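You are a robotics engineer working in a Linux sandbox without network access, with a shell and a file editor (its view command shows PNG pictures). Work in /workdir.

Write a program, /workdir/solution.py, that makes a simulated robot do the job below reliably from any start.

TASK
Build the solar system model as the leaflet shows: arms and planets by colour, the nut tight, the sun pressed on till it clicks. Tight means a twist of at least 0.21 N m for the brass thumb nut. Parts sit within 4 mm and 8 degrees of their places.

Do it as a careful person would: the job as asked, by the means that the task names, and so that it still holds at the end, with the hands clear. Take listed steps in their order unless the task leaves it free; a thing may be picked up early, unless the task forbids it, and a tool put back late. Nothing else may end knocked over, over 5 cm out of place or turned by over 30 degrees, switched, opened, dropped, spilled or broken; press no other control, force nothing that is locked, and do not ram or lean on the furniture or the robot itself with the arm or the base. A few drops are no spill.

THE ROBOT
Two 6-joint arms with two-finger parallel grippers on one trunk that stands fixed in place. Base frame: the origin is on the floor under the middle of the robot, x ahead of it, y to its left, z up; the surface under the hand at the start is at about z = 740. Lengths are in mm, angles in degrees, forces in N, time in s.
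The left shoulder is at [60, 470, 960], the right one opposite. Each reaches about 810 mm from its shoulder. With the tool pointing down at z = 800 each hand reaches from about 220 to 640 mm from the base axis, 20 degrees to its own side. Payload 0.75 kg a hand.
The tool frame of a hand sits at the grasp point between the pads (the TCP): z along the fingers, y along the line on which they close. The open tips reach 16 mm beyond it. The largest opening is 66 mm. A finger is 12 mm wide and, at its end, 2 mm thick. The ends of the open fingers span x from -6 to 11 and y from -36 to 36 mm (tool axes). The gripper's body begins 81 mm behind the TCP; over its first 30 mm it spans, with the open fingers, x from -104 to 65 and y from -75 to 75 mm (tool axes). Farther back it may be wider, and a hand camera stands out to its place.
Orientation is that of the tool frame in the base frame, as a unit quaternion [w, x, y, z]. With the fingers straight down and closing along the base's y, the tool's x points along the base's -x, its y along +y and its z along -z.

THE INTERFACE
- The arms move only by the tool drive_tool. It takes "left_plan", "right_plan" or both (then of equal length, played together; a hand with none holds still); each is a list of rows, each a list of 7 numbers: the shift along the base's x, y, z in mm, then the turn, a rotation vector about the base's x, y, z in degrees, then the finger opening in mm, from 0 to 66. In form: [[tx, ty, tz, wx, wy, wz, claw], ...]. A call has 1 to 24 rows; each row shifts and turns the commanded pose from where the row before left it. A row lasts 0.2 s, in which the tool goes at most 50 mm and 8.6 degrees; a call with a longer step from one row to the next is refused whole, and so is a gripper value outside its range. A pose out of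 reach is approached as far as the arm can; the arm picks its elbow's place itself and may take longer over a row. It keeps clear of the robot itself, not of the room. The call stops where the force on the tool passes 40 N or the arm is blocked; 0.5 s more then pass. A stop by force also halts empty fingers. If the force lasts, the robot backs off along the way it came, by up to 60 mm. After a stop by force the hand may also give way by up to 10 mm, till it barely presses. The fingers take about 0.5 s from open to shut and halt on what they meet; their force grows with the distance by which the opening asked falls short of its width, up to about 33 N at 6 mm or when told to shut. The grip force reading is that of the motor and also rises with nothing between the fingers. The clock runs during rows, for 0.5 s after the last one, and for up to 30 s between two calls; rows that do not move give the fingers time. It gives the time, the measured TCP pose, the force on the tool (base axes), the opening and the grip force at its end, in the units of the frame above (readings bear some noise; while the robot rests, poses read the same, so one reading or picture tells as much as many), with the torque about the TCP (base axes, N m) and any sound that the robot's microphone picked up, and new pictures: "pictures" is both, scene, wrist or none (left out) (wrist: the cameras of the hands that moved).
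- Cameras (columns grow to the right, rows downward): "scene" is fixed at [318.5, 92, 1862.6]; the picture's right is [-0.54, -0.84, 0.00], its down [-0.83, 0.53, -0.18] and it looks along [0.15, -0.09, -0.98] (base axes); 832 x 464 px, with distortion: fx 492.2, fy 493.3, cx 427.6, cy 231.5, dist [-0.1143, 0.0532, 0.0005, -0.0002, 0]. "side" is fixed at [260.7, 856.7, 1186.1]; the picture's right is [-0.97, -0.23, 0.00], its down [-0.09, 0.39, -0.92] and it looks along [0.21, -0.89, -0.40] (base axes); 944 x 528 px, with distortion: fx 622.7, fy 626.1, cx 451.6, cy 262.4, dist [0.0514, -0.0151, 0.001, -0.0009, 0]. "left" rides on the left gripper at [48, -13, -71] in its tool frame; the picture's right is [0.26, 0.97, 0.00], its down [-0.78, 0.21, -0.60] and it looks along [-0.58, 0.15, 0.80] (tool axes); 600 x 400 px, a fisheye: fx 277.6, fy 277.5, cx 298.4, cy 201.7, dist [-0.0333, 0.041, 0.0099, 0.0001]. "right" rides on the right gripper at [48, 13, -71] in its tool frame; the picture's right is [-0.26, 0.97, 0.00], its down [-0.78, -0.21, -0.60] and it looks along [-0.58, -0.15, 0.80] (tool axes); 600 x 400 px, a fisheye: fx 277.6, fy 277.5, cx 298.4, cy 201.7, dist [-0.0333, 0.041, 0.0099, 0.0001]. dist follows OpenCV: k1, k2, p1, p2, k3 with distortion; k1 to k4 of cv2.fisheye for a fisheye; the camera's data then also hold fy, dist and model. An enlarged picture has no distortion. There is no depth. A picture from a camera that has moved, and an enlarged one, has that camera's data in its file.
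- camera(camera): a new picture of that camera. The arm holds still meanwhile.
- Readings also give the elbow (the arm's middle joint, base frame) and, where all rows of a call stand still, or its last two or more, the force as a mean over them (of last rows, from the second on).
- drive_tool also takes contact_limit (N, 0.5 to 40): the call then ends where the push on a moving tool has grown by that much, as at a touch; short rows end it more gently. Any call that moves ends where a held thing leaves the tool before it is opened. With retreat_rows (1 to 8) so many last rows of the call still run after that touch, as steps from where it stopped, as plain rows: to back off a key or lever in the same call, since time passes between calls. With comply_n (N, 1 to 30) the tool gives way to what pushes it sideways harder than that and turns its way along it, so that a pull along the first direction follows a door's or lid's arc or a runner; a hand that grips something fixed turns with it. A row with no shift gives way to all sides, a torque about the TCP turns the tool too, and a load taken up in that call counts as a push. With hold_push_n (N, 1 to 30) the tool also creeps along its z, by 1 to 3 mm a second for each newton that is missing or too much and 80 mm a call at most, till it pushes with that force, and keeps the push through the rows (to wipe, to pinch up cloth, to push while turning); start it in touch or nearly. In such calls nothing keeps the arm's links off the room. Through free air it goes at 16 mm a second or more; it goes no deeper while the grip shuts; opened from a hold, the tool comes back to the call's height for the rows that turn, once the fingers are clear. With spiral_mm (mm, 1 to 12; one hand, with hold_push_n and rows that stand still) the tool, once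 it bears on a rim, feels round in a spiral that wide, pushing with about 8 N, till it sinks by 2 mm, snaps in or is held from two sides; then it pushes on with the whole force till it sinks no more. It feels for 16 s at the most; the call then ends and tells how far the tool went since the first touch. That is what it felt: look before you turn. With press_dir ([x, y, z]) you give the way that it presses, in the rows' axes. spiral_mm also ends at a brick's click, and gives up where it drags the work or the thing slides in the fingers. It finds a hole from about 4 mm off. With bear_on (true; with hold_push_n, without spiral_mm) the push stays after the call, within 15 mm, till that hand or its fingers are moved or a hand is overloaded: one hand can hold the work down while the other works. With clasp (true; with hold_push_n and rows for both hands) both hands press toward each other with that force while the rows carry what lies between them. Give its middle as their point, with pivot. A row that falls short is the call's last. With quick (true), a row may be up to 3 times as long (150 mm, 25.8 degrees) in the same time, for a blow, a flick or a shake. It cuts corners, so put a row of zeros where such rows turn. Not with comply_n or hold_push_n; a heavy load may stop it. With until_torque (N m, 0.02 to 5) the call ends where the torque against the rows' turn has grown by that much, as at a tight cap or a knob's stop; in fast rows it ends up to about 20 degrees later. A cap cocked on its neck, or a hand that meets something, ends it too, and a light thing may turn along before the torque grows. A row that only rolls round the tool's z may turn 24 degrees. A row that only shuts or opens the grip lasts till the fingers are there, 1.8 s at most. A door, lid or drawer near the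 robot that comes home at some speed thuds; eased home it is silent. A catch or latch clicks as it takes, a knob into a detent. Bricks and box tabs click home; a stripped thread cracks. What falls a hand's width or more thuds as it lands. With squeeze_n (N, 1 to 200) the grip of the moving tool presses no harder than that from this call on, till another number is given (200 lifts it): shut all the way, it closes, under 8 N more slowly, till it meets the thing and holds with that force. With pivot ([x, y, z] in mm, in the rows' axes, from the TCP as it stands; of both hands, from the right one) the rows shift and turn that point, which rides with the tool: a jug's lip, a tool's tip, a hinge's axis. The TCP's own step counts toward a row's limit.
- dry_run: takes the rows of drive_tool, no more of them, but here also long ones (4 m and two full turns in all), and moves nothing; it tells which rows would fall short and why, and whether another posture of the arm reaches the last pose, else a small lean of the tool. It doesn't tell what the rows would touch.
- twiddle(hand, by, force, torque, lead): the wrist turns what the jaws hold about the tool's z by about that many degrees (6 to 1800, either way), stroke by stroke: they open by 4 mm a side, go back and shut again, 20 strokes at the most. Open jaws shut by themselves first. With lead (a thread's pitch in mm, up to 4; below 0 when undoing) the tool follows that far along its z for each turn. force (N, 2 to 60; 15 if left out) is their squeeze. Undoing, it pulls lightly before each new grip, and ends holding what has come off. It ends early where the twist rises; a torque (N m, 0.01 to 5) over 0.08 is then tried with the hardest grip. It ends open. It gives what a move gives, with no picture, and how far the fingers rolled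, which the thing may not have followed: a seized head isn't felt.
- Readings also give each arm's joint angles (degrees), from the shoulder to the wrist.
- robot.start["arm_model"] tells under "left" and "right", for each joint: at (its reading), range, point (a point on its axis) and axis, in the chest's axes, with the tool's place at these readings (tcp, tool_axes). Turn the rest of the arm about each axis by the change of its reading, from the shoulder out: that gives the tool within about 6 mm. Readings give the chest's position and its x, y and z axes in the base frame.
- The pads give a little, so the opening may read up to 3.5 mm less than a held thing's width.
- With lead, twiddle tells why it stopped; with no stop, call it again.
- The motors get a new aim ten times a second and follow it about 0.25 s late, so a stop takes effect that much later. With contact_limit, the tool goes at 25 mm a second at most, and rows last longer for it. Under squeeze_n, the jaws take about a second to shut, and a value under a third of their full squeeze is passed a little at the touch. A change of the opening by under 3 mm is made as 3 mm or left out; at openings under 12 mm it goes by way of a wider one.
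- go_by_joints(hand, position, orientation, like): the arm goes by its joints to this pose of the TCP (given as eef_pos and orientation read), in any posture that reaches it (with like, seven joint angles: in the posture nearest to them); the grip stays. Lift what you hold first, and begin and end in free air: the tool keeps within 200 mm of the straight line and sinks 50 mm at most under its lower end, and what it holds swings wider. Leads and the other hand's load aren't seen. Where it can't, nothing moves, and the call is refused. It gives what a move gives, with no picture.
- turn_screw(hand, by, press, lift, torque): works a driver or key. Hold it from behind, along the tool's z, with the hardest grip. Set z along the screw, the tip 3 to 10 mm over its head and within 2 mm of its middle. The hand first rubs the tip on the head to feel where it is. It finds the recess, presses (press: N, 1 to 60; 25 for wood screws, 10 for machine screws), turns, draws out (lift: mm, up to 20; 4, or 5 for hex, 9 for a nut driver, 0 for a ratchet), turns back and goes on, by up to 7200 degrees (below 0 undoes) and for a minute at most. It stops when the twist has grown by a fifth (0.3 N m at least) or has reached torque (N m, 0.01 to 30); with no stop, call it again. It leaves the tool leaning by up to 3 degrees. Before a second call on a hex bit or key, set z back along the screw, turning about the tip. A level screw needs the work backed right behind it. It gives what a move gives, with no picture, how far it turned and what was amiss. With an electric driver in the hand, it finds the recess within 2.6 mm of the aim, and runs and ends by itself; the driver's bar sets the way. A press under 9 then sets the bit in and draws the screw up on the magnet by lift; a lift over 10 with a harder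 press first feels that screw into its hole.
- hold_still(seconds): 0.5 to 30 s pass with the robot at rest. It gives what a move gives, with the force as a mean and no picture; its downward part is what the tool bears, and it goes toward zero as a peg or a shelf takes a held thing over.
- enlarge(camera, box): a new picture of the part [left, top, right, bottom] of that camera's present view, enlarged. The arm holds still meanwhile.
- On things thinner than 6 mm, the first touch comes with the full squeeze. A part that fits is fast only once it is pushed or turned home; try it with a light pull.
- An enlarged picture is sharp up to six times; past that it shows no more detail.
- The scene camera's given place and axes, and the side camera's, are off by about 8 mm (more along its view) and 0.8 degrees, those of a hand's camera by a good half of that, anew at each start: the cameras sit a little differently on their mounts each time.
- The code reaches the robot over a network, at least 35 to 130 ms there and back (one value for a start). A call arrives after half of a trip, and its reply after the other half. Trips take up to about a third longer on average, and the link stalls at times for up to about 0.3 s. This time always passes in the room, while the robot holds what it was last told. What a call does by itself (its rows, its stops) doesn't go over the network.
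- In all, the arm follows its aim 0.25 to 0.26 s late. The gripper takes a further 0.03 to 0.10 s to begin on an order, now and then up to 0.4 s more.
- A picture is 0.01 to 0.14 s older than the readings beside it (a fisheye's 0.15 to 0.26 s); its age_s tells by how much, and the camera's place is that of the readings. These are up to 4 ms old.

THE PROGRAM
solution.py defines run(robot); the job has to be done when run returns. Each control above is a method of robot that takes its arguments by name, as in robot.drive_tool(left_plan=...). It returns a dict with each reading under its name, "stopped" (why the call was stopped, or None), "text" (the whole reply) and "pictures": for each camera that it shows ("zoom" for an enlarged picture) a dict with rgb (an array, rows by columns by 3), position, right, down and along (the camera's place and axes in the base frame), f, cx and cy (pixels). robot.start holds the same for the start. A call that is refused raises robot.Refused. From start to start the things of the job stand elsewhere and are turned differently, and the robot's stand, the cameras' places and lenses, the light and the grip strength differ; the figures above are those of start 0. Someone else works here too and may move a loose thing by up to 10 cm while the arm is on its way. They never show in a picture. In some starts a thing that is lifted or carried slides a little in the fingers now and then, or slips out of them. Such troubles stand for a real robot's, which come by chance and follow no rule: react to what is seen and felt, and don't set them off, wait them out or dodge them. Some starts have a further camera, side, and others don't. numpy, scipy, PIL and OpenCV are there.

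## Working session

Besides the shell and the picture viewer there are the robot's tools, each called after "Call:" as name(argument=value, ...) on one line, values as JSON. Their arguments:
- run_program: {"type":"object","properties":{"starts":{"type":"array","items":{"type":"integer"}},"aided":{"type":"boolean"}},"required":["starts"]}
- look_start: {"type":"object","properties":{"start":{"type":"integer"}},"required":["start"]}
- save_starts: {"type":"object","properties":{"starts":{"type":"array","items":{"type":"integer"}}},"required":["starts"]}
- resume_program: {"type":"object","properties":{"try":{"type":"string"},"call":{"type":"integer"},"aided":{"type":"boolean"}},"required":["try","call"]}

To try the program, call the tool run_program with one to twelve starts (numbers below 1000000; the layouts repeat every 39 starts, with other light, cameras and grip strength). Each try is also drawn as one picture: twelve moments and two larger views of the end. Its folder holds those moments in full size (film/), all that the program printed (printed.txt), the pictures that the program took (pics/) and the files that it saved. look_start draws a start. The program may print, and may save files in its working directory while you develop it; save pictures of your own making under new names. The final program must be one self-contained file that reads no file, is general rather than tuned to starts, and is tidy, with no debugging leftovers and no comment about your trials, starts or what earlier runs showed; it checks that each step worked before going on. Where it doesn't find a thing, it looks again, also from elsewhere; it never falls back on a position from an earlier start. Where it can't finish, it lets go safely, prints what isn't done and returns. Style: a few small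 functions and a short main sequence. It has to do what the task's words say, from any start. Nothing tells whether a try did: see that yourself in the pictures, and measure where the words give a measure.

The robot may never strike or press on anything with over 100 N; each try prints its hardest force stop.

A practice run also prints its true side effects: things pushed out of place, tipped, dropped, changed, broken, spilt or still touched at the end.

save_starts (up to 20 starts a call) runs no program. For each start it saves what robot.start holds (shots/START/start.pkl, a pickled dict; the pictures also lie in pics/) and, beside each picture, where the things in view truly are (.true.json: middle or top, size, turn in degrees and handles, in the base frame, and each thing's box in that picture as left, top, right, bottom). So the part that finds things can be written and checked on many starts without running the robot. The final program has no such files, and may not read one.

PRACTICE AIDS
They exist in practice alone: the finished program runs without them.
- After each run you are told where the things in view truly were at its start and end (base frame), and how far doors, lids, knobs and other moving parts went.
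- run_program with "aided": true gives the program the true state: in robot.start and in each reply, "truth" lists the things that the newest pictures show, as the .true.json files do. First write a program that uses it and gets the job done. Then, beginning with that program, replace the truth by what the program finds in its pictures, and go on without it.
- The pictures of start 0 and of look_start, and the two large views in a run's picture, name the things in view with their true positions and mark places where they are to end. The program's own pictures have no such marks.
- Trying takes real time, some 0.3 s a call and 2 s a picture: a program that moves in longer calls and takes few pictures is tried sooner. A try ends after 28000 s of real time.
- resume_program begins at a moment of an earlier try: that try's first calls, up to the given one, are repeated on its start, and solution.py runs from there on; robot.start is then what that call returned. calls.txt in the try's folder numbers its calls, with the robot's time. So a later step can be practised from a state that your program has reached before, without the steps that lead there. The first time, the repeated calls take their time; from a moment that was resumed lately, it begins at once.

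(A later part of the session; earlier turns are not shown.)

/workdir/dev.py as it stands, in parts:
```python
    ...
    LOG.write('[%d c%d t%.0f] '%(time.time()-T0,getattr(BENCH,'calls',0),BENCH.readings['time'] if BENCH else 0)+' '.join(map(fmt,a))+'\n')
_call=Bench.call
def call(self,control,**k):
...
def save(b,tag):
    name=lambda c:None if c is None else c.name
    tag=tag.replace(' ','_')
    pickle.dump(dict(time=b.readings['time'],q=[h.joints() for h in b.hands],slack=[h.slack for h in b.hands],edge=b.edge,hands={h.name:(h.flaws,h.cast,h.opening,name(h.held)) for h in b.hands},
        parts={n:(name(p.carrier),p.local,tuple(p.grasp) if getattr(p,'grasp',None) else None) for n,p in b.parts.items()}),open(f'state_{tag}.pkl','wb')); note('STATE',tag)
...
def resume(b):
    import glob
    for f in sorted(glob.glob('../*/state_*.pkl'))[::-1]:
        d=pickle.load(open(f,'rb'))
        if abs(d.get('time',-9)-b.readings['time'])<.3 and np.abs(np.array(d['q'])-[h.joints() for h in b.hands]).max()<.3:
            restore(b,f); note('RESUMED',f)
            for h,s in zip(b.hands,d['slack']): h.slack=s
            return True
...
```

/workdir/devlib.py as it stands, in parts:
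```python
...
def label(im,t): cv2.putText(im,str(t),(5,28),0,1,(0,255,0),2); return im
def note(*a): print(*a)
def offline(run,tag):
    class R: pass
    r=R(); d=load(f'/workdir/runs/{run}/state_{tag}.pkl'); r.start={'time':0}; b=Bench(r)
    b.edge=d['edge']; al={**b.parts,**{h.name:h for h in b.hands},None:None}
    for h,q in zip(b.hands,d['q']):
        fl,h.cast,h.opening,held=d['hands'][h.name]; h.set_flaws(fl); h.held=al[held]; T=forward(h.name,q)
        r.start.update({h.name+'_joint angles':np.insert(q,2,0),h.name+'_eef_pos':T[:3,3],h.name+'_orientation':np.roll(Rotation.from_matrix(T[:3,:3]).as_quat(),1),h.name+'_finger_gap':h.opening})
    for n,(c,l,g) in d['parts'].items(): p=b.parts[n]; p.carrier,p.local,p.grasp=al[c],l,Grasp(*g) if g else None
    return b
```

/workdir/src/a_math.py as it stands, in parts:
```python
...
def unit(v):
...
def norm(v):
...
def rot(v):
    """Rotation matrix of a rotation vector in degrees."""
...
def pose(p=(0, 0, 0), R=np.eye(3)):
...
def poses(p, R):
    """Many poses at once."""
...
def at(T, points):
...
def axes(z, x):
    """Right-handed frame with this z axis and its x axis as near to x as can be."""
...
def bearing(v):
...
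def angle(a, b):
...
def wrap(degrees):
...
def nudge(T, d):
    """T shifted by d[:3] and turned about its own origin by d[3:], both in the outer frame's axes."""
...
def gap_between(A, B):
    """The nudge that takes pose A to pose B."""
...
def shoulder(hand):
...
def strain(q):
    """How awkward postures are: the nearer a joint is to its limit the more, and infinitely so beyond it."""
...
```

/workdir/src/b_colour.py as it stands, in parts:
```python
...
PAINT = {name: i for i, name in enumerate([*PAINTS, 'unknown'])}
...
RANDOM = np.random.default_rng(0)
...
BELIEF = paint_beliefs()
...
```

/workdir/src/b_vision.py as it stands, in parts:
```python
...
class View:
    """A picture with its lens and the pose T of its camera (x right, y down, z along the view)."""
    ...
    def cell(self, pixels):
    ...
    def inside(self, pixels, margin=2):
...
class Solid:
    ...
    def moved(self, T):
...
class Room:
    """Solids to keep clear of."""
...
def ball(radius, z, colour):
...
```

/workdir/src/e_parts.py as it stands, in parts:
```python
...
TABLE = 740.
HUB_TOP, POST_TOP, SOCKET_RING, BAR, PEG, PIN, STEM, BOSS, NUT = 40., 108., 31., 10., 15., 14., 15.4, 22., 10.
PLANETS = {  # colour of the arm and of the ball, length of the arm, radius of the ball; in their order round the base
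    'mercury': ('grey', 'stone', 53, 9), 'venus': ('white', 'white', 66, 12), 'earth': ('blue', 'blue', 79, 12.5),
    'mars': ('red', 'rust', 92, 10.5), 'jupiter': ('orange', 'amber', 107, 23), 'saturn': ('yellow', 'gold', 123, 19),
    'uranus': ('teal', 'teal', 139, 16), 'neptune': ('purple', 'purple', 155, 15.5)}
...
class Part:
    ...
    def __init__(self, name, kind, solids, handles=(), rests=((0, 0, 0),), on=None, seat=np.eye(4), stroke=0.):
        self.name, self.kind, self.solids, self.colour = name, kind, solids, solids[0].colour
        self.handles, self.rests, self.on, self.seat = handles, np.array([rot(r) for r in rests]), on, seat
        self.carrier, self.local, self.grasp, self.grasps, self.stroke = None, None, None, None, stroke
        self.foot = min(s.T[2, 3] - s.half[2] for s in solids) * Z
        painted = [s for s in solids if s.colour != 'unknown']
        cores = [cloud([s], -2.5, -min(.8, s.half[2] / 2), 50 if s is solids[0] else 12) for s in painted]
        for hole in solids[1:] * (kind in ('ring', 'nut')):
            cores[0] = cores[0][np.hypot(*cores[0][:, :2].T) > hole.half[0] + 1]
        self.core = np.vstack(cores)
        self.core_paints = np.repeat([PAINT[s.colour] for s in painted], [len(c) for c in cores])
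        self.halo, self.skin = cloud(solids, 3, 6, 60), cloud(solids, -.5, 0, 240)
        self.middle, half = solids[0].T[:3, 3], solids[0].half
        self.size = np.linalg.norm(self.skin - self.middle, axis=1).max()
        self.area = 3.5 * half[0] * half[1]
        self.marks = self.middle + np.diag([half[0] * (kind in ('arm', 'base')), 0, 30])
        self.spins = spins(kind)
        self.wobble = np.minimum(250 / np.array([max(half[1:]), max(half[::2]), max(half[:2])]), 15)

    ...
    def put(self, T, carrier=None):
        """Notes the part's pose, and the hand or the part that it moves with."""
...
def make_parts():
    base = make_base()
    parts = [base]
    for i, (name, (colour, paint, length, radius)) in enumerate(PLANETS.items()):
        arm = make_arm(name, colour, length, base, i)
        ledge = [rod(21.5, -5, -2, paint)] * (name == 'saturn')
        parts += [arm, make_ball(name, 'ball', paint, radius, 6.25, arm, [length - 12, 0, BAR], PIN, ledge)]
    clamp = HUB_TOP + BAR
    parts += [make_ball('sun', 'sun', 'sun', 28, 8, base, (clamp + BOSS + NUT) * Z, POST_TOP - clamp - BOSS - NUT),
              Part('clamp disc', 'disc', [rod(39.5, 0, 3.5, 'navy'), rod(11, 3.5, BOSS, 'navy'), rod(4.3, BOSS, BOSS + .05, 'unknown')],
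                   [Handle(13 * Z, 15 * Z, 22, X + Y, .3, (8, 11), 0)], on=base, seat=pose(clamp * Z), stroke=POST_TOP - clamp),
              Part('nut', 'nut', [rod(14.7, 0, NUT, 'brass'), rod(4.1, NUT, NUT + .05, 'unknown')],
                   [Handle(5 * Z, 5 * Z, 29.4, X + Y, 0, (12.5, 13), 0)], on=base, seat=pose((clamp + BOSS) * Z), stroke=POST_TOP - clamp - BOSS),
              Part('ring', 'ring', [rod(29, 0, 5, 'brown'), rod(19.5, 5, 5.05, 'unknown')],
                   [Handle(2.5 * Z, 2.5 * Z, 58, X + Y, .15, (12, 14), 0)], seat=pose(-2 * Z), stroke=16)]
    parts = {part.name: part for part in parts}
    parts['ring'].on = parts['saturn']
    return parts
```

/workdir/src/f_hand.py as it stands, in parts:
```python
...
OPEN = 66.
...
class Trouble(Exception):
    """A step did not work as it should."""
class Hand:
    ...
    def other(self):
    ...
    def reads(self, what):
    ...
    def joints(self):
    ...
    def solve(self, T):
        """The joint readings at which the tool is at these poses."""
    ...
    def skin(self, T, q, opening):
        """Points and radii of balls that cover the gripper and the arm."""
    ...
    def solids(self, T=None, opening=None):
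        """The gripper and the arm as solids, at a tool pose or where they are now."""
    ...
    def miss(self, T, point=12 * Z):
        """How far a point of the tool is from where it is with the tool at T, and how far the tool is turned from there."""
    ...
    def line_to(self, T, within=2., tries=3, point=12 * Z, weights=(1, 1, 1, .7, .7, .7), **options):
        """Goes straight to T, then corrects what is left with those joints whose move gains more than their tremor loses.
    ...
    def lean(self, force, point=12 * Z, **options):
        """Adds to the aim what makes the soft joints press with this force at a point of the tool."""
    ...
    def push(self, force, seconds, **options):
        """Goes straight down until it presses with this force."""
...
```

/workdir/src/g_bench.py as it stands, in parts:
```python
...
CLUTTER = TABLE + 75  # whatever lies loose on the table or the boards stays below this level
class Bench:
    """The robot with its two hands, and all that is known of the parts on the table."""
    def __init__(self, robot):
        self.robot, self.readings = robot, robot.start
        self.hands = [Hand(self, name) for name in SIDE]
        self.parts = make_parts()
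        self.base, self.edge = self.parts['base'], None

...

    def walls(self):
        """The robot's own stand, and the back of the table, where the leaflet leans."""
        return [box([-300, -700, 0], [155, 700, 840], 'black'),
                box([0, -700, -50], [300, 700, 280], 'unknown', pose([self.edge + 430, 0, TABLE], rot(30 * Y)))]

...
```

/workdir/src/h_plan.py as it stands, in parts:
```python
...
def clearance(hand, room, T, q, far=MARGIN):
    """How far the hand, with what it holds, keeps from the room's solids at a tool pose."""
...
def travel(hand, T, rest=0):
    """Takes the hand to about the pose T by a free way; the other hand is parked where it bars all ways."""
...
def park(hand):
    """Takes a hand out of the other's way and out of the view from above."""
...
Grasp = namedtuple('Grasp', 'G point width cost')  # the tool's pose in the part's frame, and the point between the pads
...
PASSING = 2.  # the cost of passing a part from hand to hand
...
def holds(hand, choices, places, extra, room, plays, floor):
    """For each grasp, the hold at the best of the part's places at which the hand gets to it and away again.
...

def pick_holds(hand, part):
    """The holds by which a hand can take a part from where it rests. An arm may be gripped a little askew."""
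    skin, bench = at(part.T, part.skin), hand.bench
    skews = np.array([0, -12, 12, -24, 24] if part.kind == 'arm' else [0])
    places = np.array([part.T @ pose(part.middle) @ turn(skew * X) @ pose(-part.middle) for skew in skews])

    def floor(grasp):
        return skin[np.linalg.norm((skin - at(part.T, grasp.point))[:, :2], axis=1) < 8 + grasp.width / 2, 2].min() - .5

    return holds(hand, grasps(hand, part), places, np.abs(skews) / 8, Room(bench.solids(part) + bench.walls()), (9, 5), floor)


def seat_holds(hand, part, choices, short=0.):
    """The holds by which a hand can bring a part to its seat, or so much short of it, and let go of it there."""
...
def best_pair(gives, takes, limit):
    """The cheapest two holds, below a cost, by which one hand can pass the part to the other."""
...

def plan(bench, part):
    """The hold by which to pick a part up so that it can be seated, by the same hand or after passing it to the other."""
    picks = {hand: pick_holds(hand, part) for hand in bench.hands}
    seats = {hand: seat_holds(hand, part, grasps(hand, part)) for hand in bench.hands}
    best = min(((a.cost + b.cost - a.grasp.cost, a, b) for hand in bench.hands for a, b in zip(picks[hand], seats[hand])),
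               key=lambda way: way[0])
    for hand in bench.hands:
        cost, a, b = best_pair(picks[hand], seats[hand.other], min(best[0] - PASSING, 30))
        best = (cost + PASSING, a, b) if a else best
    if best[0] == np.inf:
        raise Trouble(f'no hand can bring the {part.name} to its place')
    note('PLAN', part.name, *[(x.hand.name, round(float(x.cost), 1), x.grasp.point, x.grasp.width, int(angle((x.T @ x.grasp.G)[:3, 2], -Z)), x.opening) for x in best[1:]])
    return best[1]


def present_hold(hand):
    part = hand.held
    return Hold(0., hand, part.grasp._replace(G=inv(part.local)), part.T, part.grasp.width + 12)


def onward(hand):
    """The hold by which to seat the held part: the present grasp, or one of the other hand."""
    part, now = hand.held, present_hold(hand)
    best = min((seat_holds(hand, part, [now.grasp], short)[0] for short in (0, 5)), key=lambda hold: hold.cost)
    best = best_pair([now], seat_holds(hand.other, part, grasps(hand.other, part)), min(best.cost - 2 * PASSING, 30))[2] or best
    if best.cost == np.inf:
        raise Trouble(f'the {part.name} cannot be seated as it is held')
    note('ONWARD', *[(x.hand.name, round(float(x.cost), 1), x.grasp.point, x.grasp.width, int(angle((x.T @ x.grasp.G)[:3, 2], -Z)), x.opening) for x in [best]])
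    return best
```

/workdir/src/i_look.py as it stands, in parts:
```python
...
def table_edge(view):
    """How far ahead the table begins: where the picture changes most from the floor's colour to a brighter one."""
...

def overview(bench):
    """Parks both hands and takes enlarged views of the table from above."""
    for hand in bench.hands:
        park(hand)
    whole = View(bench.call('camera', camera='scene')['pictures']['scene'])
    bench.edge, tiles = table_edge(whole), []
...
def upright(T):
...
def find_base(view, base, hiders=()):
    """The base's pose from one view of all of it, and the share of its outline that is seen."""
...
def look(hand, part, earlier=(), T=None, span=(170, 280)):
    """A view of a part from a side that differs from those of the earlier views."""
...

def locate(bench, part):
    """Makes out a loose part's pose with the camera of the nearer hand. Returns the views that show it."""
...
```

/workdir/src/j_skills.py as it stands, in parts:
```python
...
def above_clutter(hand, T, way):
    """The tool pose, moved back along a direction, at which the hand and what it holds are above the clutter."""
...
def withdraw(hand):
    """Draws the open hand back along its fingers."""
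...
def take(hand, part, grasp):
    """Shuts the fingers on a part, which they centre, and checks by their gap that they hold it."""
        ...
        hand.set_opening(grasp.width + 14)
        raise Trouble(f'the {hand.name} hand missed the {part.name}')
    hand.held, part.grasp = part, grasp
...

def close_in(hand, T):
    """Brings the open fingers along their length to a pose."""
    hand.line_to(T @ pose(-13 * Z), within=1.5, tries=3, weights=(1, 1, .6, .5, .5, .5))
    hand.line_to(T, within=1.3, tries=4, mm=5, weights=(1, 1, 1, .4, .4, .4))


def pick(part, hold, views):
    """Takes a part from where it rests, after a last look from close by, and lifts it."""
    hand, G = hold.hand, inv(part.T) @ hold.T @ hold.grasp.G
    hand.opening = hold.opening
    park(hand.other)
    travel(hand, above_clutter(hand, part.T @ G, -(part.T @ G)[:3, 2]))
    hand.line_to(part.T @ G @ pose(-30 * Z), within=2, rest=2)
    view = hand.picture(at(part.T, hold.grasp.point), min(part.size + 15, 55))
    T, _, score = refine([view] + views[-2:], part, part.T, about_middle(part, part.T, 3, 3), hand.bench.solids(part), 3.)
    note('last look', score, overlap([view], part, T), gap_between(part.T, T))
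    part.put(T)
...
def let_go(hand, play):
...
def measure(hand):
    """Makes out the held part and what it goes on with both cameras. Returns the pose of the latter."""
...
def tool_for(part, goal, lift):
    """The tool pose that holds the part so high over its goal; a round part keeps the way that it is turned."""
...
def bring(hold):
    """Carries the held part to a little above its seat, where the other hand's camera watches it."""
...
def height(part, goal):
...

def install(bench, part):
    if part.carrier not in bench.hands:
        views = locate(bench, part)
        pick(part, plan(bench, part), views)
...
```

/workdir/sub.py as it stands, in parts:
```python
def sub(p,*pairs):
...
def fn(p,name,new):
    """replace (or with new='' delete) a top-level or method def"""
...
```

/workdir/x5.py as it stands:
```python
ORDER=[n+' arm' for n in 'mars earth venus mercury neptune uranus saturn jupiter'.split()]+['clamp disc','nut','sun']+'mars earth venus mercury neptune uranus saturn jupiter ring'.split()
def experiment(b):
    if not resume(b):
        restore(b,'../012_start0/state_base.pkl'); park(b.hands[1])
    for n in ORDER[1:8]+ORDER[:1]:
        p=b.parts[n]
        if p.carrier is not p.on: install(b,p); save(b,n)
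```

```bash
cd /workdir && ./py - <<'EOF'
from sub import *
fn('h_','grasps','''
def grasps(hand, part, more=False):
    """Random grasps at the part's handles in which the fingers touch it nowhere else."""
    own = Room(part.solids)
    for i in range(700 * (more or not part.grasps)):
        handle = part.handles[i % len(part.handles)]
        point, depth = handle.start + RANDOM.random() * (handle.end - handle.start), RANDOM.uniform(*handle.depths)
        y = unit(RANDOM.normal(size=3) * handle.closing)
        R = axes(np.cross(y, np.cross(RANDOM.normal(0, handle.lean, 3) - Z, y)), y) @ rot(-90 * Z)
        G = pose(point - R @ [.17 * depth + .3, 0, depth], R)
        if own.clearance(at(G, hand.points + (handle.width + 3) * hand.travel), hand.radii[:len(hand.points)], 3) > .9:
            part.grasps.append(Grasp(G, point, handle.width, handle.cost + (depth - handle.depths[0]) / 6))
    return part.grasps
''')
sub('e_','self.stroke = None, None, None, None, stroke','self.stroke = None, None, None, [], stroke')
sub('h_','''def pick_holds(hand, part):''','''def pick_holds(hand, part, choices):''',
'''    return holds(hand, grasps(hand, part), places, np.abs(skews) / 8, Room(bench.solids(part) + bench.walls()), (9, 5), floor)''',
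'''    return holds(hand, choices, places, np.abs(skews) / 8, Room(bench.solids(part) + bench.walls() + bench.snags), (9, 5), floor)''')
fn('h_','plan','''
def plan(bench, part):
    """The hold by which to pick a part up so that it can be seated, by the same hand or after passing it to the other."""
    picks, seats, known = {hand: [] for hand in bench.hands}, {hand: [] for hand in bench.hands}, 0
    for good_enough in (7, 9, 11, 13, 16, 20, 40):
        choices = grasps(bench.hands[0], part, known > 0)[known:]
        known += len(choices)
        for hand in bench.hands:
            picks[hand] += pick_holds(hand, part, choices)
            seats[hand] += seat_holds(hand, part, choices)
        best = min(((a.cost + b.cost - a.grasp.cost, a, b) for hand in bench.hands for a, b in zip(picks[hand], seats[hand])),
                   key=lambda way: way[0])
        for hand in bench.hands:
            cost, a, b = best_pair(picks[hand], seats[hand.other], min(best[0] - PASSING, 30))
            best = (cost + PASSING, a, b) if a else best
        if best[0] < good_enough:
            note('PLAN', part.name, known, best[0], *map(brief, best[1:]))
            return best[1]
    raise Trouble(f'no hand can bring the {part.name} to its place')
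''')
sub('h_',"""*[(x.hand.name, round(float(x.cost), 1), x.grasp.point, x.grasp.width, int(angle((x.T @ x.grasp.G)[:3, 2], -Z)), x.opening) for x in [best]])""","brief(best))")
sub('dev.py','_call=Bench.call','''def brief(x): return f"({x.hand.name} c{x.cost:.1f} p{x.grasp.point.round()} w{x.grasp.width} lean{int(angle((x.T @ x.grasp.G)[:3, 2], -Z))} o{x.opening})"
_call=Bench.call''','edge=b.edge,hands','edge=b.edge,space=b.space,hands',"b.edge=d['edge'];","b.edge=d['edge']; b.space=d.get('space');")
sub('devlib.py',"b.edge=d['edge'];","b.edge=d['edge']; b.space=d.get('space');","def note(*a): print(*a)",'''def note(*a): print(*a)
def save(*a): pass
def brief(x): return f"({x.hand.name} c{x.cost:.1f} p{x.grasp.point.round()} w{x.grasp.width} lean{int(angle((x.T @ x.grasp.G)[:3, 2], -Z))} o{x.opening})"''')
sub('g_','''self.base, self.edge = self.parts['base'], None''','''self.base, self.edge, self.space, self.snags = self.parts['base'], None, None, []''',
'''    def walls(self):''','''    def loose(self):
        return [part for part in self.parts.values() if part.on and not part.carrier and part.local is not None]

    def model(self):
        """The base and the parts that are seated on it."""
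        return [part for part in self.parts.values() if part is self.base or part.carrier is part.on]

    def walls(self):''')
fn('i_','overview','''
def free_space(view, edge):
    """Places on the table, each with its distance from the two boards and from the table's rim."""
    places = np.stack(np.meshgrid(edge + np.arange(-5., 440, 10), np.arange(-750., 750, 10), [TABLE]), -1)[:, :, 0]
    pixels = view.pixels(places)
    table, wood = (BELIEF[PAINT[paint], view.cell(pixels)] * view.inside(pixels) for paint in ('table', 'wood'))
    free = np.zeros(table.shape, np.uint8)
    for shown, value in ((table > .5, 1), (wood > np.maximum(table, .5), 0)):
        patches = cv2.findContours(shown.view(np.uint8), cv2.RETR_EXTERNAL, cv2.CHAIN_APPROX_SIMPLE)[0]
        large = [patch for patch in patches if cv2.contourArea(patch) > 150]
        for patch in [np.vstack(large)] if value else large:
            cv2.fillConvexPoly(free, cv2.convexHull(patch), value)
    free[:, [0, -1]] = free[[0, -1]] = 0
    return places.reshape(-1, 3), 10 * cv2.distanceTransform(free, cv2.DIST_L2, 5).ravel() - 5


def overview(bench):
    """Parks both hands and takes enlarged views of the table from above."""
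    for hand in bench.hands:
        park(hand)
    picture, tiles = bench.call('camera', camera='scene')['pictures']['scene'], []
    whole = View(picture)
    bench.edge = bench.edge or table_edge(whole)
    for y in (-10, 310, -330):
        middle = whole.pixels([bench.edge + 210, y, TABLE])
        frame = np.clip([middle - 140, middle + 140], 0, whole.size - 1).astype(int)
        zoom = bench.call('enlarge', camera='scene', box=frame.ravel().tolist())['pictures']['zoom']
        tiles.append(View(zoom, tiles[0].cast if tiles else np.zeros(2)))
    bench.space = free_space(View(picture, tiles[0].cast), bench.edge)
    return tiles
''')
open('src/k_site.py','w').write('''

# ---------------------------------------------------------------- making room for the model
PIN_RADII = np.array([SOCKET_RING + length - 12 for _, _, length, _ in PLANETS.values()])
SWEEP = np.maximum(PIN_RADII + [radius for *_, radius in PLANETS.values()], 95)


def gap_to_site(points, start, middles, yaws):
    """For each site of the base, how far points lie outside the finished model there and outside the base's way to it."""
    offsets, ways = points[:, :2] - middles[:, None, :2], (start - middles)[:, None, :2]
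    turns = np.degrees(np.arctan2(offsets[..., 1], offsets[..., 0])) - yaws[:, None]
    along = np.clip((offsets * ways).sum(-1) / ((ways ** 2).sum(-1) + 1), 0, 1)
    beside = np.linalg.norm(offsets - along[..., None] * ways, axis=-1) - 75
    return np.minimum(np.linalg.norm(offsets, axis=-1) - np.interp(turns, np.arange(0, 360, 45), SWEEP, period=360), beside)


def choose_site(bench):
    """A pose of the base on bare table at which the hands reach all its seats, and the loose parts that are in its way."""
    (places, space), start = bench.space, bench.base.T
    places = places[space > 92]
    middles, yaws = np.repeat(places, 24, 0), np.tile(np.arange(0, 360, 15), len(places))
    turns = np.radians(yaws[:, None] + np.arange(0, 360, 45))
    pins = middles[:, None, :2] + PIN_RADII[:, None] * np.stack([np.cos(turns), np.sin(turns)], -1)

    def beyond(hand, points, reach):
        return np.maximum(np.linalg.norm(points[..., :2] - shoulder(hand)[:2], axis=-1) - reach, 0)

    costs = (beyond('right', middles, 550) / 18) ** 2 + (beyond('left', middles, 570) / 50) ** 2
    costs += ((beyond('right', pins, 600) / 70) ** 2 + np.maximum(bench.edge + 20 - pins[..., 0], 0) / 90).sum(1)
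    costs += np.abs(wrap(yaws - bearing(start[:3, 0]))) / 200
    gaps = {part: gap_to_site(at(part.T, part.skin[:25]), start[:3, 3], middles, yaws).min(1) for part in bench.loose()}
    costs += sum((2 if part.kind == 'arm' else 1.2) * np.clip((40 - gap) / 20, 0, 1) for part, gap in gaps.items())
    best = costs.argmin()
    note('site', middles[best], yaws[best], costs[best], {part.name: int(gap[best]) for part, gap in gaps.items() if gap[best] < 50})
    return pose(middles[best], rot(yaws[best] * Z)), [part for part, gap in gaps.items() if gap[best] < 20]


def spare_holds(hand, part, choices, site):
    """The holds by which a hand can lay a part on bare table, away from the other parts and from the model's site."""
    bench, (places, space) = hand.bench, hand.bench.space
    others = np.vstack([at(other.T, other.skin[:40]) for other in bench.loose() + bench.model() if other is not part])
    gaps = gap_to_site(places, bench.base.T[:3, 3], site[None, :3, 3], np.array([bearing(site[:3, 0])]))[0]
    gaps = np.min([space + 15, gaps - 15, cdist(places[:, :2], others[:, :2]).min(1) - 10], 0) - part.size
    reach = np.linalg.norm(places - shoulder(hand.name), axis=1)
    costs = np.exp((35 - gaps) / 15) + np.exp((reach - 650) / 40) + np.exp((bench.edge + 90 - places[:, 0]) / 30)
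    spots = RANDOM.choice(np.argsort(costs)[:12], 150)
    R = Rotation.from_rotvec(RANDOM.uniform(0, 2 * np.pi, (150, 1)) * Z).as_matrix() @ RANDOM.choice([*part.rests, part.T[:3, :3]], 150)
    lowest = (R @ part.skin.T)[:, 2].min(1)
    lying = poses(places[spots] - R @ part.middle * [1, 1, 0] - lowest[:, None] * Z, R)
    return holds(hand, choices, lying, costs[spots], Room(bench.solids(part) + bench.walls()), (7,), lambda grasp: TABLE - 4)


def set_down(hand, site):
    """Lays the held part on a spare place of the table."""
    part = hand.held
    hold = spare_holds(hand, part, [present_hold(hand).grasp], site)[0]
    if hold.T is None:
        raise Trouble(f'there is no place to lay the {part.name} down')
    tool = hold.T @ hold.grasp.G
    park(hand.other)
    travel(hand, above_clutter(hand, tool, Z))
    hand.line_to(pose(12 * Z) @ tool, within=4, tries=2, mm=25)
    hand.line_to(pose(-2 * Z) @ tool, tries=1, mm=4)
    let_go(hand, 7)
    withdraw(hand)


def clear_away(bench, part, site):
    """Moves a loose part out of the model's way."""
    if not part.carrier:
        views, choices = locate(bench, part), grasps(bench.hands[0], part)
        ways = [(a.cost + b.cost, a) for hand in bench.hands
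                for a, b in zip(pick_holds(hand, part, choices), spare_holds(hand, part, choices, site))]
        cost, hold = min(ways, key=lambda way: way[0])
        if cost == np.inf:
            raise Trouble(f'no hand can take the {part.name} out of the way')
        pick(part, hold, views)
    set_down(part.carrier, site)
    locate(bench, part)


def drag_plan(bench, site):
    """The hand, the grasp at the post and the tool poses by which to take the base as far toward its site as one grip allows."""
    start, choices, ways = bench.base.T, grasps(bench.hands[0], bench.base), []
    step = gap_between(start, site)
    for hand in bench.hands:
        for share in (1, .6, .3, 0):
            stations = np.array([nudge(start, step * [k, k, 0, 0, 0, k * share]) for k in np.linspace(0, 1, 12)])
            tools = stations[None] @ np.array([grasp.G for grasp in choices])[:, None]
            q = hand.solve(np.concatenate([pose(70 * Z) @ tools[:, :1], tools], 1))
            costs = strain(q).max(1) + (angle(tools[:, 0, :3, 2], -Z) / 25) ** 2 + (1 - share) * abs(step[5]) / 25
            costs[np.abs(np.diff(q, axis=1)).max((1, 2)) > 45] = np.inf
            ways.append((costs.min(), hand, choices[costs.argmin()], tools[costs.argmin()]))
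    cost, *way = min(ways, key=lambda way: way[0])
    if cost == np.inf:
        raise Trouble('no hand reaches the base')
    return way


def drag_base(bench, site):
    """Slides the base to its site by its post, with most of its weight taken off the table."""
    base = bench.base
    for _ in range(5):
        step = gap_between(base.T, site)
        note('drag', step)
        if norm(step[:2]) < 12 and abs(step[5]) < 10:
            return
        hand, grasp, tools = drag_plan(bench, site)
        hand.opening = 30
        park(hand.other)
        travel(hand, pose(70 * Z) @ tools[0])
        hand.line_to(pose(60 * Z) @ tools[0])
        hand.line_to(tools[0], mm=15)
        take(hand, base, grasp)
        hand.lean(5 * Z)
        shift = pose(hand.T[:3, 3] - tools[0][:3, 3])
        hand.along([shift @ tool for tool in tools[1:]], mm=15)
        note('dragged', gap_between(base.T, site))
        hand.push(2, 1)
        let_go(hand, 11)
        base.put(upright(base.T))
        hand.line_to(pose(75 * Z) @ hand.T, within=8, tries=2, mm=15)
        locate_base(bench)
    raise Trouble('the base does not slide to its site')
''')
sub('i_','''def locate(bench, part):''','''def locate_base(bench):
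    """Makes out the base's pose afresh, with a free hand's camera or else from above."""
    base, views = bench.base, []
    hand = min(bench.hands, key=lambda hand: 1000 * bool(hand.held) + norm(hand.T[:3, 3] - base.centre))
    hand.opening = OPEN
    for count in range(6):
        if count == 3:
            T, share = find_base(overview(bench)[0], base)
            base.put(T if share > .3 else base.T)
        views.append(look(hand, base, views, span=(220, 330)))
        T, share = find_base(views[-1], base)
        note('locate base', share, None if T is None else gap_between(base.T, T))
        if share > .5:
            return base.put(T)
    raise Trouble('the base is not to be seen')


def locate(bench, part):''')
fn('j_','close_in','''
def close_in(hand, T):
    """Brings the open fingers along their length to a pose, unless they meet something on the way."""
    hand.line_to(T @ pose(-13 * Z), within=1.5, tries=3, weights=(1, 1, .6, .5, .5, .5))
    hand.line_to(T, tries=1, mm=5)
    note('close in', hand.miss(T))
    if norm(hand.miss(T)[:3]) > 7:
        raise snag(hand, 'fingers met something')
    hand.line_to(T, within=1.3, tries=3, mm=5, weights=(1, 1, 1, .4, .4, .4))


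def snag(hand, what):
    """Notes that something unseen may stand at the fingertips."""
    hand.bench.snags += [ball(5, 0, 'unknown').moved(hand.T @ pose([3, s * hand.opening / 2, 14])) for s in (-1, 1)]
    return Trouble(f'the {hand.name} {what}')
''')
sub('j_','''        raise Trouble(f'the {hand.name} hand missed the {part.name}')''','''        raise snag(hand, 'fingers met something') if gap > grasp.width else Trouble(f'the {hand.name} hand missed the {part.name}')''')
open('src/m_main.py','w').write('''

# ---------------------------------------------------------------- the job
INNER, OUTER = ['mars', 'earth', 'venus', 'mercury'], ['neptune', 'uranus', 'saturn', 'jupiter']
LEAFLET = [name + ' arm' for name in INNER + OUTER] + ['clamp disc', 'nut', 'sun'] + INNER + OUTER + ['ring']


def back_off(hand):
    """Gets a hand up and out of whatever it was doing."""
    if hand.held is hand.bench.base:
        let_go(hand, 11)
    if hand.held:
        hand.line_to(above_clutter(hand, hand.T, Z), within=8, tries=2, mm=12)
    elif hand.T[2, 3] < CLUTTER + 50 or hand.other.held:
        withdraw(hand)


def persist(bench, step, *arguments):
    """Does a step, and after any trouble gets the hands clear and tries it again."""
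    for attempt in range(8):
        try:
            if attempt:
                for hand in sorted(bench.hands, key=lambda hand: bool(hand.held)):
                    back_off(hand)
                for hand in bench.hands:
                    if hand.held and attempt % 3 == 0:
                        set_down(hand, bench.base.T)
            return step(bench, *arguments)
        except Trouble as trouble:
            note('TROUBLE', trouble)
            last = trouble
    raise last
''')
sub('j_','''def install(bench, part):
    if part.carrier not in bench.hands:
''','''def install(bench, part):
    if not part.carrier:
''')
sub('x5.py',"install(b,p); save","b.snags=[]; persist(b,install,p); save","    for n in ORDER","    if b.space is None: overview(b)\n    for n in ORDER")
EOF
./mk x5.py
```

```text
(no output)
```

Call:
resume_program(try="021_start0", call=153)

```text
start 0: the program ran to its end; ended at 871 s after 324 calls; force stops 0; side effects: none; picture: runs/022_start0/film.png
truly, at the start (base frame, mm): solar system base middle [408.0, -4.0, 794.0], turned -12.0 degrees; mercury arm middle [385.0, 331.0, 757.0], turned 60.0 degrees; venus arm middle [600.0, 331.0, 757.0], turned 154.0 degrees; earth arm middle [323.0, 190.0, 757.0], turned 147.0 degrees; mars arm middle [507.0, 186.0, 771.0], turned -91.0 degrees; jupiter arm middle [489.0, 384.0, 758.0], turned -72.0 degrees; saturn arm middle [338.0, 341.0, 757.0], turned 114.0 degrees; uranus arm middle [584.0, 209.0, 771.0], turned -91.0 degrees; neptune arm middle [475.0, 147.0, 757.0], turned 147.0 degrees; mercury ball middle [470.0, -395.0, 767.0], turned 96.0 degrees; venus ball middle [526.0, -388.0, 770.0], turned -40.0 degrees; earth ball middle [578.0, -396.0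, 771.0], turned 106.0 degrees; mars ball middle [449.0, -193.0, 758.0], turned 93.0 degrees; jupiter ball middle [375.0, -414.0, 781.0], turned 78.0 degrees; saturn ball middle [526.0, -305.0, 777.0], turned 160.0 degrees; uranus ball middle [440.0, -449.0, 774.0], turned -6.0 degrees
truly, at the end (base frame, mm): solar system base middle [348.0, -6.0, 794.0], turned -173.0 degrees; mercury arm middle [393.0, 20.0, 784.0], turned 30.0 degrees; venus arm middle [364.0, 50.0, 783.0], turned 75.0 degrees; earth arm middle [316.0, 50.0, 783.0], turned 120.0 degrees; mars arm middle [279.0, 13.0, 783.0], turned 165.0 degrees; jupiter arm middle [280.0, -45.0, 782.0], turned -150.0 degrees; saturn arm middle [325.0, -90.0, 782.0], turned -105.0 degrees; uranus arm middle [396.0, -88.0, 781.0], turned -60.0 degrees; neptune arm middle [448.0, -33.0, 781.0], turned -15.0 degrees; mercury ball middle [470.0, -395.0, 767.0], turned 96.0 degrees; venus ball middle [526.0, -388.0, 770.0], turned -40.0 degrees; earth ball middle [578.0, -396.0, 771.0], turned 106.0 degrees; mars ball middle [449.0, -193.0, 758.0], turned 93.0 degrees; jupiter ball middle [375.0, -414.0, 781.0], turned 78.0 degrees; saturn ball middle [526.0, -305.0, 777.0], turned 160.0 degrees; uranus ball middle [440.0, -449.0, 774.0], turned -6.0 degrees
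```

```bash
cd /workdir && ./lg 022 'STATE|ONWARD|entry|locate'; ./st
```

```text
runs/022_start0
273 RESUMED ../021_start0/state_venus_arm.pkl
295 locate mercury arm 2 0.45 [-0.2 -1.4 0.1 -0.6 -0.5 -0.7]
295 PLAN mercury arm 1833 7.95 (left c1.8 p[27 0 5.] w10.0 lean27 o28.0) (right c3.1 p[8 0 5.] w12 lean14 o18)
309 last look 0.39 0.46 [0.2 0.4 0 0.1 0.4 0.1]
312 close in [0.9 0.1 0.9 -0.1 -0.2 0 ]
314 gap 8.80 10.00 [-0.3 0 -0.1 0.6 0.1 -0.1]
335 handover look 0.38 [0.2 -1 -0.4 1 -0.2 0.8]
339 close in [1 -0.2 -0.7 0.2 0.2 -0.1]
341 gap 10.80 12 [-0.7 -1.1 0.1 0 0.5 0.1]
383 measure 0.64 [0.5 0.6 -0.4 -0.1 0 -0.1] 0.27 [0.5 -0.4 0.2 -0.8 0.5 -0.1]
388 hover 1.41 [-1.2 0.4 -0.4 -0.4 -0.4 -0.3]
392 pushed 15.48 [-0.5 -0.4 0.5 -0.5 0.1 -0.2]
398 CHECK mercury arm 0.41 [0.2 0.1 0.2 -3.5 2.5 0.1] [-0.2 0.1 -0.4 0 0 0 ]
409 locate neptune arm 2 0.52 [-2 -2.8 0 -0.2 0.4 -0.7]
409 PLAN neptune arm 489 6.93 (left c1.8 p[83 0 5.] w10.0 lean23 o28.0) (right c2.3 p[10 0 5.] w12 lean1 o22)
426 last look 0.46 0.85 [-0.2 0 -0.1 0.3 -0.2 0 ]
431 close in [-0.1 -3.5 0.3 -0.4 0 -0.1]
434 gap 8.80 10.00 [0.4 -0.2 -0.3 0.4 -0.3 0.4]
452 handover look 0.50 [-0.5 -0.9 0 -0.7 -0.3 -0.1]
457 close in [-0.5 1 -2.3 -0.4 0.5 0.1]
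459 gap 10.80 12 [0.3 -0.8 -0.5 0.6 0.6 0.5]
482 measure 0.60 [-0.1 0 -0.5 -0.1 -0.2 0.1] 0.36 [0.1 0.2 0.7 0.2 0.1 -0.4]
484 hover 0.73 [0.1 0.3 -1 0.2 0.3 -1.1]
488 pushed 14.85 [-0.9 -0.2 -0.1 0.3 0.2 -1.2]
493 CHECK neptune arm 0.57 [0.7 0.2 1.2 -0.7 3.9 0.4] [0.2 0.1 -0.9 0.2 0 -0.5]
504 locate uranus arm 2 0.52 [-0.5 -3.8 0 0.1 0.1 -0.6]
504 PLAN uranus arm 492 3.44 (left c1.4 p[6 0 5.] w12 lean8 o30) (left c2.6 p[6 0 5.] w12 lean8 o22)
524 last look 0.46 0.80 [-0.2 0.1 -0.3 0 -0.6 0.1]
527 close in [1.1 -0.6 4.5 -0.1 -0.2 0.1]
532 gap 10.80 12 [-2.1 -0.3 -0.5 1.7 0.2 -0.4]
550 measure 0.65 [-0.4 0.6 -0.4 0 0 0.6] 0.38 [-0.7 0.2 1.1 1.5 0.6 -0.9]
555 hover 0.48 [0.2 -0.2 -1.3 0.3 0 -0.2]
559 pushed 5.24 [0.1 -0.4 -9.8 0.5 0.2 0 ]
563 measure 0.61 [0.2 -0.4 -0.2 -0.1 0 -0.1] 0.32 [0.2 -0.4 0.4 -1.2 -0.5 -0.2]
565 hover 0.82 [0.3 -0.6 -1.4 2.1 0.8 -0.8]
569 pushed 14.62 [-0.1 0.3 -0.4 2.9 1.4 -0.9]
574 CHECK uranus arm 0.62 [0.5 -0.6 1.2 2.1 3.3 -0.5] [-0.9 1.1 0 -0.1 0.1 0.4]
592 locate saturn arm 2 0.15 [4.3 -1.2 1.8 15.6 -35.8 -1.3]
596 locate saturn arm 3 0.25 [0 -1.1 0 0.2 -0.5 -0.8]
603 locate saturn arm 4 0.34 [-0.6 -0.1 0.1 0 -0.2 0.1]
603 PLAN saturn arm 500 6.03 (left c1.3 p[54 0 5.] w10.0 lean0 o28.0) (right c1.9 p[9 0 5.] w12 lean0 o22)
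617 last look 0.40 0.68 [0.6 -0.2 0.8 -0.5 0.6 0.1]
620 close in [1.3 0.2 1.4 0 -0.1 -0.1]
624 gap 8.80 10.00 [-0.8 0.7 -1 0 0.4 0 ]
647 handover look 0.31 [-1.2 0.4 -0.8 0.7 -0.1 0.2]
651 close in [-0.3 -1.3 -0.8 -0.3 -0.2 0.3]
654 gap 10.80 12 [1 0.1 0.8 0.5 0.1 -0.7]
676 measure 0.58 [0.9 -1.9 -0.2 0.1 -0.1 -0.4] 0.10 [0.4 -0.5 1.9 -0.2 0 -0.2]
678 hover 0.46 [-0.2 -0.3 -2.5 -0.2 0 0 ]
682 pushed 14.61 [-0.2 -0.2 -0.4 -0.3 0.1 0.3]
688 CHECK saturn arm 0.27 [-0.1 -0.6 0.7 3.1 -1.3 0 ] [0.1 0.3 0 0.1 -0.2 -0.2]
700 locate jupiter arm 2 0.67 [1.1 -1.7 0.3 0.2 -0.6 -0.4]
700 PLAN jupiter arm 501 2.90 (left c0.9 p[6 0 5.] w12 lean4 o30) (left c2.4 p[6 0 5.] w12 lean2 o22)
718 last look 0.58 0.86 [0 0.2 0.1 0.1 -0.6 0 ]
721 close in [0.9 -1.2 1.7 -0.1 -0.3 0.1]
724 gap 10.80 12 [-0.2 0.6 0.4 -1.9 0.6 0.1]
744 measure 0.59 [0.2 0.5 -0.4 -0.1 0 0.3] 0.40 [-0.5 -0.3 -0.3 -0.7 1.3 -0.5]
748 hover 0.81 [-0.1 -0.5 -1 0.3 -1 -0.4]
752 pushed 14.88 [-0.2 -0.2 -0.1 0.7 -0.6 -0.8]
757 CHECK jupiter arm 0.41 [0.2 -0.5 1.4 2.5 -3.2 0.2] [-0.6 -0.4 0.6 0 0.1 -0.5]
771 locate mars arm 2 0.22 [1.1 77.2 -7.9 177.6 -6.1 -27.2]
775 locate mars arm 3 0.15 [2.8 0.5 4.3 2.8 0.5 -1.7]
780 locate mars arm 4 0.20 [0.4 0.2 0.5 0.1 -0.3 0 ]
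780 TROUBLE the mars arm is not where it was
794 locate mars arm 2 0.13 [1.7 -7.4 14.3 -9.1 -162.3 -18.5]
798 locate mars arm 3 0.19 [1.2 -0.3 4.2 0.1 -0.8 -0.1]
802 locate mars arm 4 0.28 [-0.2 0 -0.1 0 1.1 -0.1]
802 PLAN mars arm 496 2.48 (left c1.1 p[9 0 5.] w12 lean0 o30) (left c1.9 p[9 0 5.] w12 lean0 o22)
819 last look 0.34 0.82 [-0.2 0.2 0 -0.1 2.2 -0.1]
823 close in [-1.6 -0.9 1.4 0.2 0.1 0.2]
827 gap 10.80 12 [-0.8 0.2 -0.5 0.4 -0.3 -0.3]
844 measure 0.45 [0 0.2 -0.3 0.1 0 0.5] 0.41 [-0.3 -0.7 0.8 -0.8 -3.2 -0.1]
849 hover 0.79 [-0.3 0 -4.5 -0.1 -1 0.5]
854 pushed 0.46 [-0.9 1.3 -14.5 0.2 -1.1 0.7]
857 measure 0.54 [0 0 0 0 0 -0.] 0.46 [0 0.1 0.5 -0.3 -0.1 0.1]
862 hover 0.54 [0 -0.1 -1.4 -0.5 0.6 -0.1]
866 pushed 14.70 [0.3 0 -0.3 0.2 1 0.2]
871 CHECK mars arm 0.50 [-0.1 0.8 0.8 -1.8 -3.1 -0.2] [-0.2 -0.5 1.4 0 0 0 ]
022_start0 mercury_arm_picked:172 mercury_arm:213 neptune_arm_picked:234 neptune_arm:265 uranus_arm_picked:287 uranus_arm:314 saturn_arm_picked:340 saturn_arm:374 jupiter_arm_picked:394 jupiter_arm:411 mars_arm_picked:449 mars_arm:475
```

```bash
cd /workdir && ./py - <<'EOF'
from sub import *
sub('h_',"G = pose(point - R @ [.17 * depth + .3, 0, depth], R)","G = pose(point - R @ [.17 * depth * (part.kind != 'nut') + .3, 0, depth], R)")
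sub('e_',"X + Y, 0, (12.5, 13), 0)]","X + Y, 0, (11.5, 12), 0)]")
EOF
cat > x6.py <<'EOF'
def state(h): return (h.T[:3,3], np.array(h.reads('contact_force')), np.array(h.reads('ft_torque'))*10, h.reads('finger_gap'))
def experiment(b):
    resume(b); L,R=b.hands
    p=b.parts['clamp disc']
    if p.carrier is not p.on: persist(b,install,p); save(b,'disc')
    p=b.parts['nut']
    if not p.carrier: views=locate(b,p); pick(p,plan(b,p),views); save(b,'nut picked')
    hold=onward(p.carrier); h=hold.hand; bring(hold); save(b,'nut hover')
    goal=measure(h)@p.seat
    h.line_to(tool_for(p,goal,p.stroke+2.5),within=.9,tries=5,point=at(p.local,p.foot),weights=(1,1,.35,.3,.3,.3))
    h.along([pose((p.stroke-6-height(p,goal))*Z)@h.T],mm=2); note('entry',gap_between(p.T,tool_for(p,goal,0)@p.local))
    h.push(3,3); note('pushed',gap_between(p.T,tool_for(p,goal,0)@p.local),*state(h)); measure(h); save(b,'nut on')
EOF
./mk x6.py
```

```text
(no output)
```

Call:
resume_program(try="022_start0", call=475)

```text
start 0: the program ran to its end; ended at 871 s after 0 calls; force stops 0; side effects: solar jupiter arm on the floor; picture: runs/023_start0/film.png
truly, at the start (base frame, mm): solar system base middle [408.0, -4.0, 794.0], turned -12.0 degrees; mercury arm middle [385.0, 331.0, 757.0], turned 60.0 degrees; venus arm middle [600.0, 331.0, 757.0], turned 154.0 degrees; earth arm middle [323.0, 190.0, 757.0], turned 147.0 degrees; mars arm middle [507.0, 186.0, 771.0], turned -91.0 degrees; jupiter arm middle [489.0, 384.0, 758.0], turned -72.0 degrees; saturn arm middle [338.0, 341.0, 757.0], turned 114.0 degrees; uranus arm middle [584.0, 209.0, 771.0], turned -91.0 degrees; neptune arm middle [475.0, 147.0, 757.0], turned 147.0 degrees; mercury ball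 middle [470.0, -395.0, 767.0], turned 96.0 degrees; venus ball middle [526.0, -388.0, 770.0], turned -40.0 degrees; earth ball middle [578.0, -396.0, 771.0], turned 106.0 degrees; mars ball middle [449.0, -193.0, 758.0], turned 93.0 degrees; jupiter ball middle [375.0, -414.0, 781.0], turned 78.0 degrees; saturn ball middle [526.0, -305.0, 777.0], turned 160.0 degrees; uranus ball middle [440.0, -449.0, 774.0], turned -6.0 degrees
truly, at the end (base frame, mm): solar system base middle [348.0, -6.0, 794.0], turned -173.0 degrees; mercury arm middle [393.0, 20.0, 784.0], turned 30.0 degrees; venus arm middle [364.0, 50.0, 783.0], turned 75.0 degrees; earth arm middle [316.0, 50.0, 783.0], turned 120.0 degrees; mars arm middle [505.0, 184.0, 771.0], turned -91.0 degrees; jupiter arm middle [446.0, 207.0, 31.0], turned 148.0 degrees; saturn arm middle [325.0, -90.0, 782.0], turned -105.0 degrees; uranus arm middle [396.0, -89.0, 781.0], turned -60.0 degrees; neptune arm middle [448.0, -33.0, 781.0], turned -15.0 degrees; mercury ball middle [470.0, -395.0, 767.0], turned 96.0 degrees; venus ball middle [526.0, -388.0, 770.0], turned -40.0 degrees; earth ball middle [578.0, -396.0, 771.0], turned 106.0 degrees; mars ball middle [449.0, -193.0, 758.0], turned 93.0 degrees; jupiter ball middle [375.0, -414.0, 781.0], turned 78.0 degrees; saturn ball middle [526.0, -305.0, 777.0], turned 160.0 degrees; uranus ball middle [440.0, -449.0, 774.0], turned -6.0 degrees
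EXC
```

```bash
cd /workdir && ./lg 023; ./st
```

```text
runs/023_start0
870 Traceback (most recent call last):
 line 1820, in experiment
 line 1752, in persist
 line 1595, in install
 line 1381, in locate
 line 1381, in <lambda>
 line 675, in centre
 line 56, in at
TypeError: 'NoneType' object is not subscriptable

023_start0 
```

```bash
cd /workdir && ./py - <<'EOF'
from sub import *
sub('dev.py',"<.3 and np.abs(np.array(d['q'])-[h.joints() for h in b.hands]).max()<.3:","<3 and np.abs(np.array(d['q'])-[h.joints() for h in b.hands]).max()<3:")
sub('x6.py',"    p=b.parts['clamp disc']","    for n in ('jupiter arm','mars arm'): b.parts[n].local=b.parts[n].carrier=None\n    p=b.parts['clamp disc']")
EOF
./mk x6.py
```

```text
(no output)
```

Call:
resume_program(try="022_start0", call=475)

```text
start 0: the program ran to its end; ended at 994 s after 54 calls; force stops 0; side effects: solar jupiter arm on the floor; picture: runs/024_start0/film.png
truly, at the start (base frame, mm): solar system base middle [408.0, -4.0, 794.0], turned -12.0 degrees; mercury arm middle [385.0, 331.0, 757.0], turned 60.0 degrees; venus arm middle [600.0, 331.0, 757.0], turned 154.0 degrees; earth arm middle [323.0, 190.0, 757.0], turned 147.0 degrees; mars arm middle [507.0, 186.0, 771.0], turned -91.0 degrees; jupiter arm middle [489.0, 384.0, 758.0], turned -72.0 degrees; saturn arm middle [338.0, 341.0, 757.0], turned 114.0 degrees; uranus arm middle [584.0, 209.0, 771.0], turned -91.0 degrees; neptune arm middle [475.0, 147.0, 757.0], turned 147.0 degrees; mercury ball middle [470.0, -395.0, 767.0], turned 96.0 degrees; venus ball middle [526.0, -388.0, 770.0], turned -40.0 degrees; earth ball middle [578.0, -396.0, 771.0], turned 106.0 degrees; mars ball middle [449.0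, -193.0, 758.0], turned 93.0 degrees; jupiter ball middle [375.0, -414.0, 781.0], turned 78.0 degrees; saturn ball middle [526.0, -305.0, 777.0], turned 160.0 degrees; uranus ball middle [440.0, -449.0, 774.0], turned -6.0 degrees
truly, at the end (base frame, mm): solar system base middle [348.0, -6.0, 794.0], turned -173.0 degrees; mercury arm middle [393.0, 20.0, 784.0], turned 30.0 degrees; venus arm middle [364.0, 50.0, 783.0], turned 75.0 degrees; earth arm middle [316.0, 50.0, 783.0], turned 120.0 degrees; mars arm middle [505.0, 184.0, 771.0], turned -91.0 degrees; saturn arm middle [325.0, -90.0, 781.0], turned -105.0 degrees; uranus arm middle [396.0, -89.0, 781.0], turned -60.0 degrees; neptune arm middle [448.0, -33.0, 780.0], turned -15.0 degrees; mercury ball middle [470.0, -395.0, 767.0], turned 96.0 degrees; venus ball middle [526.0, -388.0, 770.0], turned -40.0 degrees; earth ball middle [578.0, -396.0, 771.0], turned 106.0 degrees; mars ball middle [449.0, -193.0, 758.0], turned 93.0 degrees; jupiter ball middle [375.0, -414.0, 781.0], turned 78.0 degrees; saturn ball middle [526.0, -305.0, 777.0], turned 160.0 degrees; uranus ball middle [440.0, -449.0, 774.0], turned -6.0 degrees; neptune ball middle [549.0, -244.0, 763.0], turned 153.0 degrees
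EXC
```

```bash
cd /workdir && ./lg; ./st
```

```text
runs/024_start0
870 RESUMED ../022_start0/state_mars_arm.pkl
884 locate clamp disc 2 0.45 [0 -0.3 -0.5 0.3 -0.8 173.1]
884 PLAN clamp disc 673 1.18 (right c0.7 p[0 0 14.] w22 lean8 o40) (right c0.6 p[0 0 14.] w22 lean8 o32)
911 last look 0.47 0.95 [-0.6 0 0.6 0 0.1 0 ]
914 close in [-0.6 0.9 -1 0.4 -0.2 -0.2]
917 gap 20.60 22 [0.5 -0.6 -1.3 0 -0.5 0 ]
920 STATE clamp_disc_picked
920 ONWARD (right c0.6 p[0 0 14.] w22 lean8 o32)
941 measure 0.58 [0.2 0.2 -0.3 0.1 -0.1 -0.2] 0.34 [-0.3 -0.6 2.1 0.8 -0.1 0 ]
945 hover 0.48 [0.1 -0.4 -3.1 -0.1 0.1 0 ]
947 entry [-2.5 -3.6 0.2 -1 0.7 0 ]
954 pushed 0.30 [-2.7 -3.8 -57.7 -1.1 0.8 0 ]
957 measure 0.58 [0.4 -0.1 -0.5 0.2 -0.1 -0.1] 0.35 [0.2 -0.5 0 -1.2 1 0 ]
958 hover 0.76 [-0.5 0.5 -2.2 0.7 -0.8 0 ]
960 entry [1.3 1.8 5.3 0.4 -1 0 ]
967 pushed 58.40 [0 0.8 0.4 0.1 -0.8 0 ]
972 CHECK clamp disc 0.53 [1.5 -1.2 -0.5 0.1 -0.1 0 ] [0.3 -0.2 -0.4 0 -0.2 0 ]
972 STATE disc
983 locate nut 2 0.18 [0.5 5.6 3.8 2.3 -7.5 -23.7]
986 locate nut 3 0.27 [0.6 5.5 3.6 -3.2 -8.3 -92.5]
993 locate nut 4 0.25 [0.3 0 0.2 0.4 -0.4 101.5]
993 Traceback (most recent call last):
 line 1823, in experiment
 line 1392, in locate
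<run_path>.Trouble: the nut is not where it was

024_start0 clamp_disc_picked:492 disc:518
```

```bash
cd /workdir && ./py show.py 024_start0 4 400 5-12 -o -n
```

```text
(no output)
```

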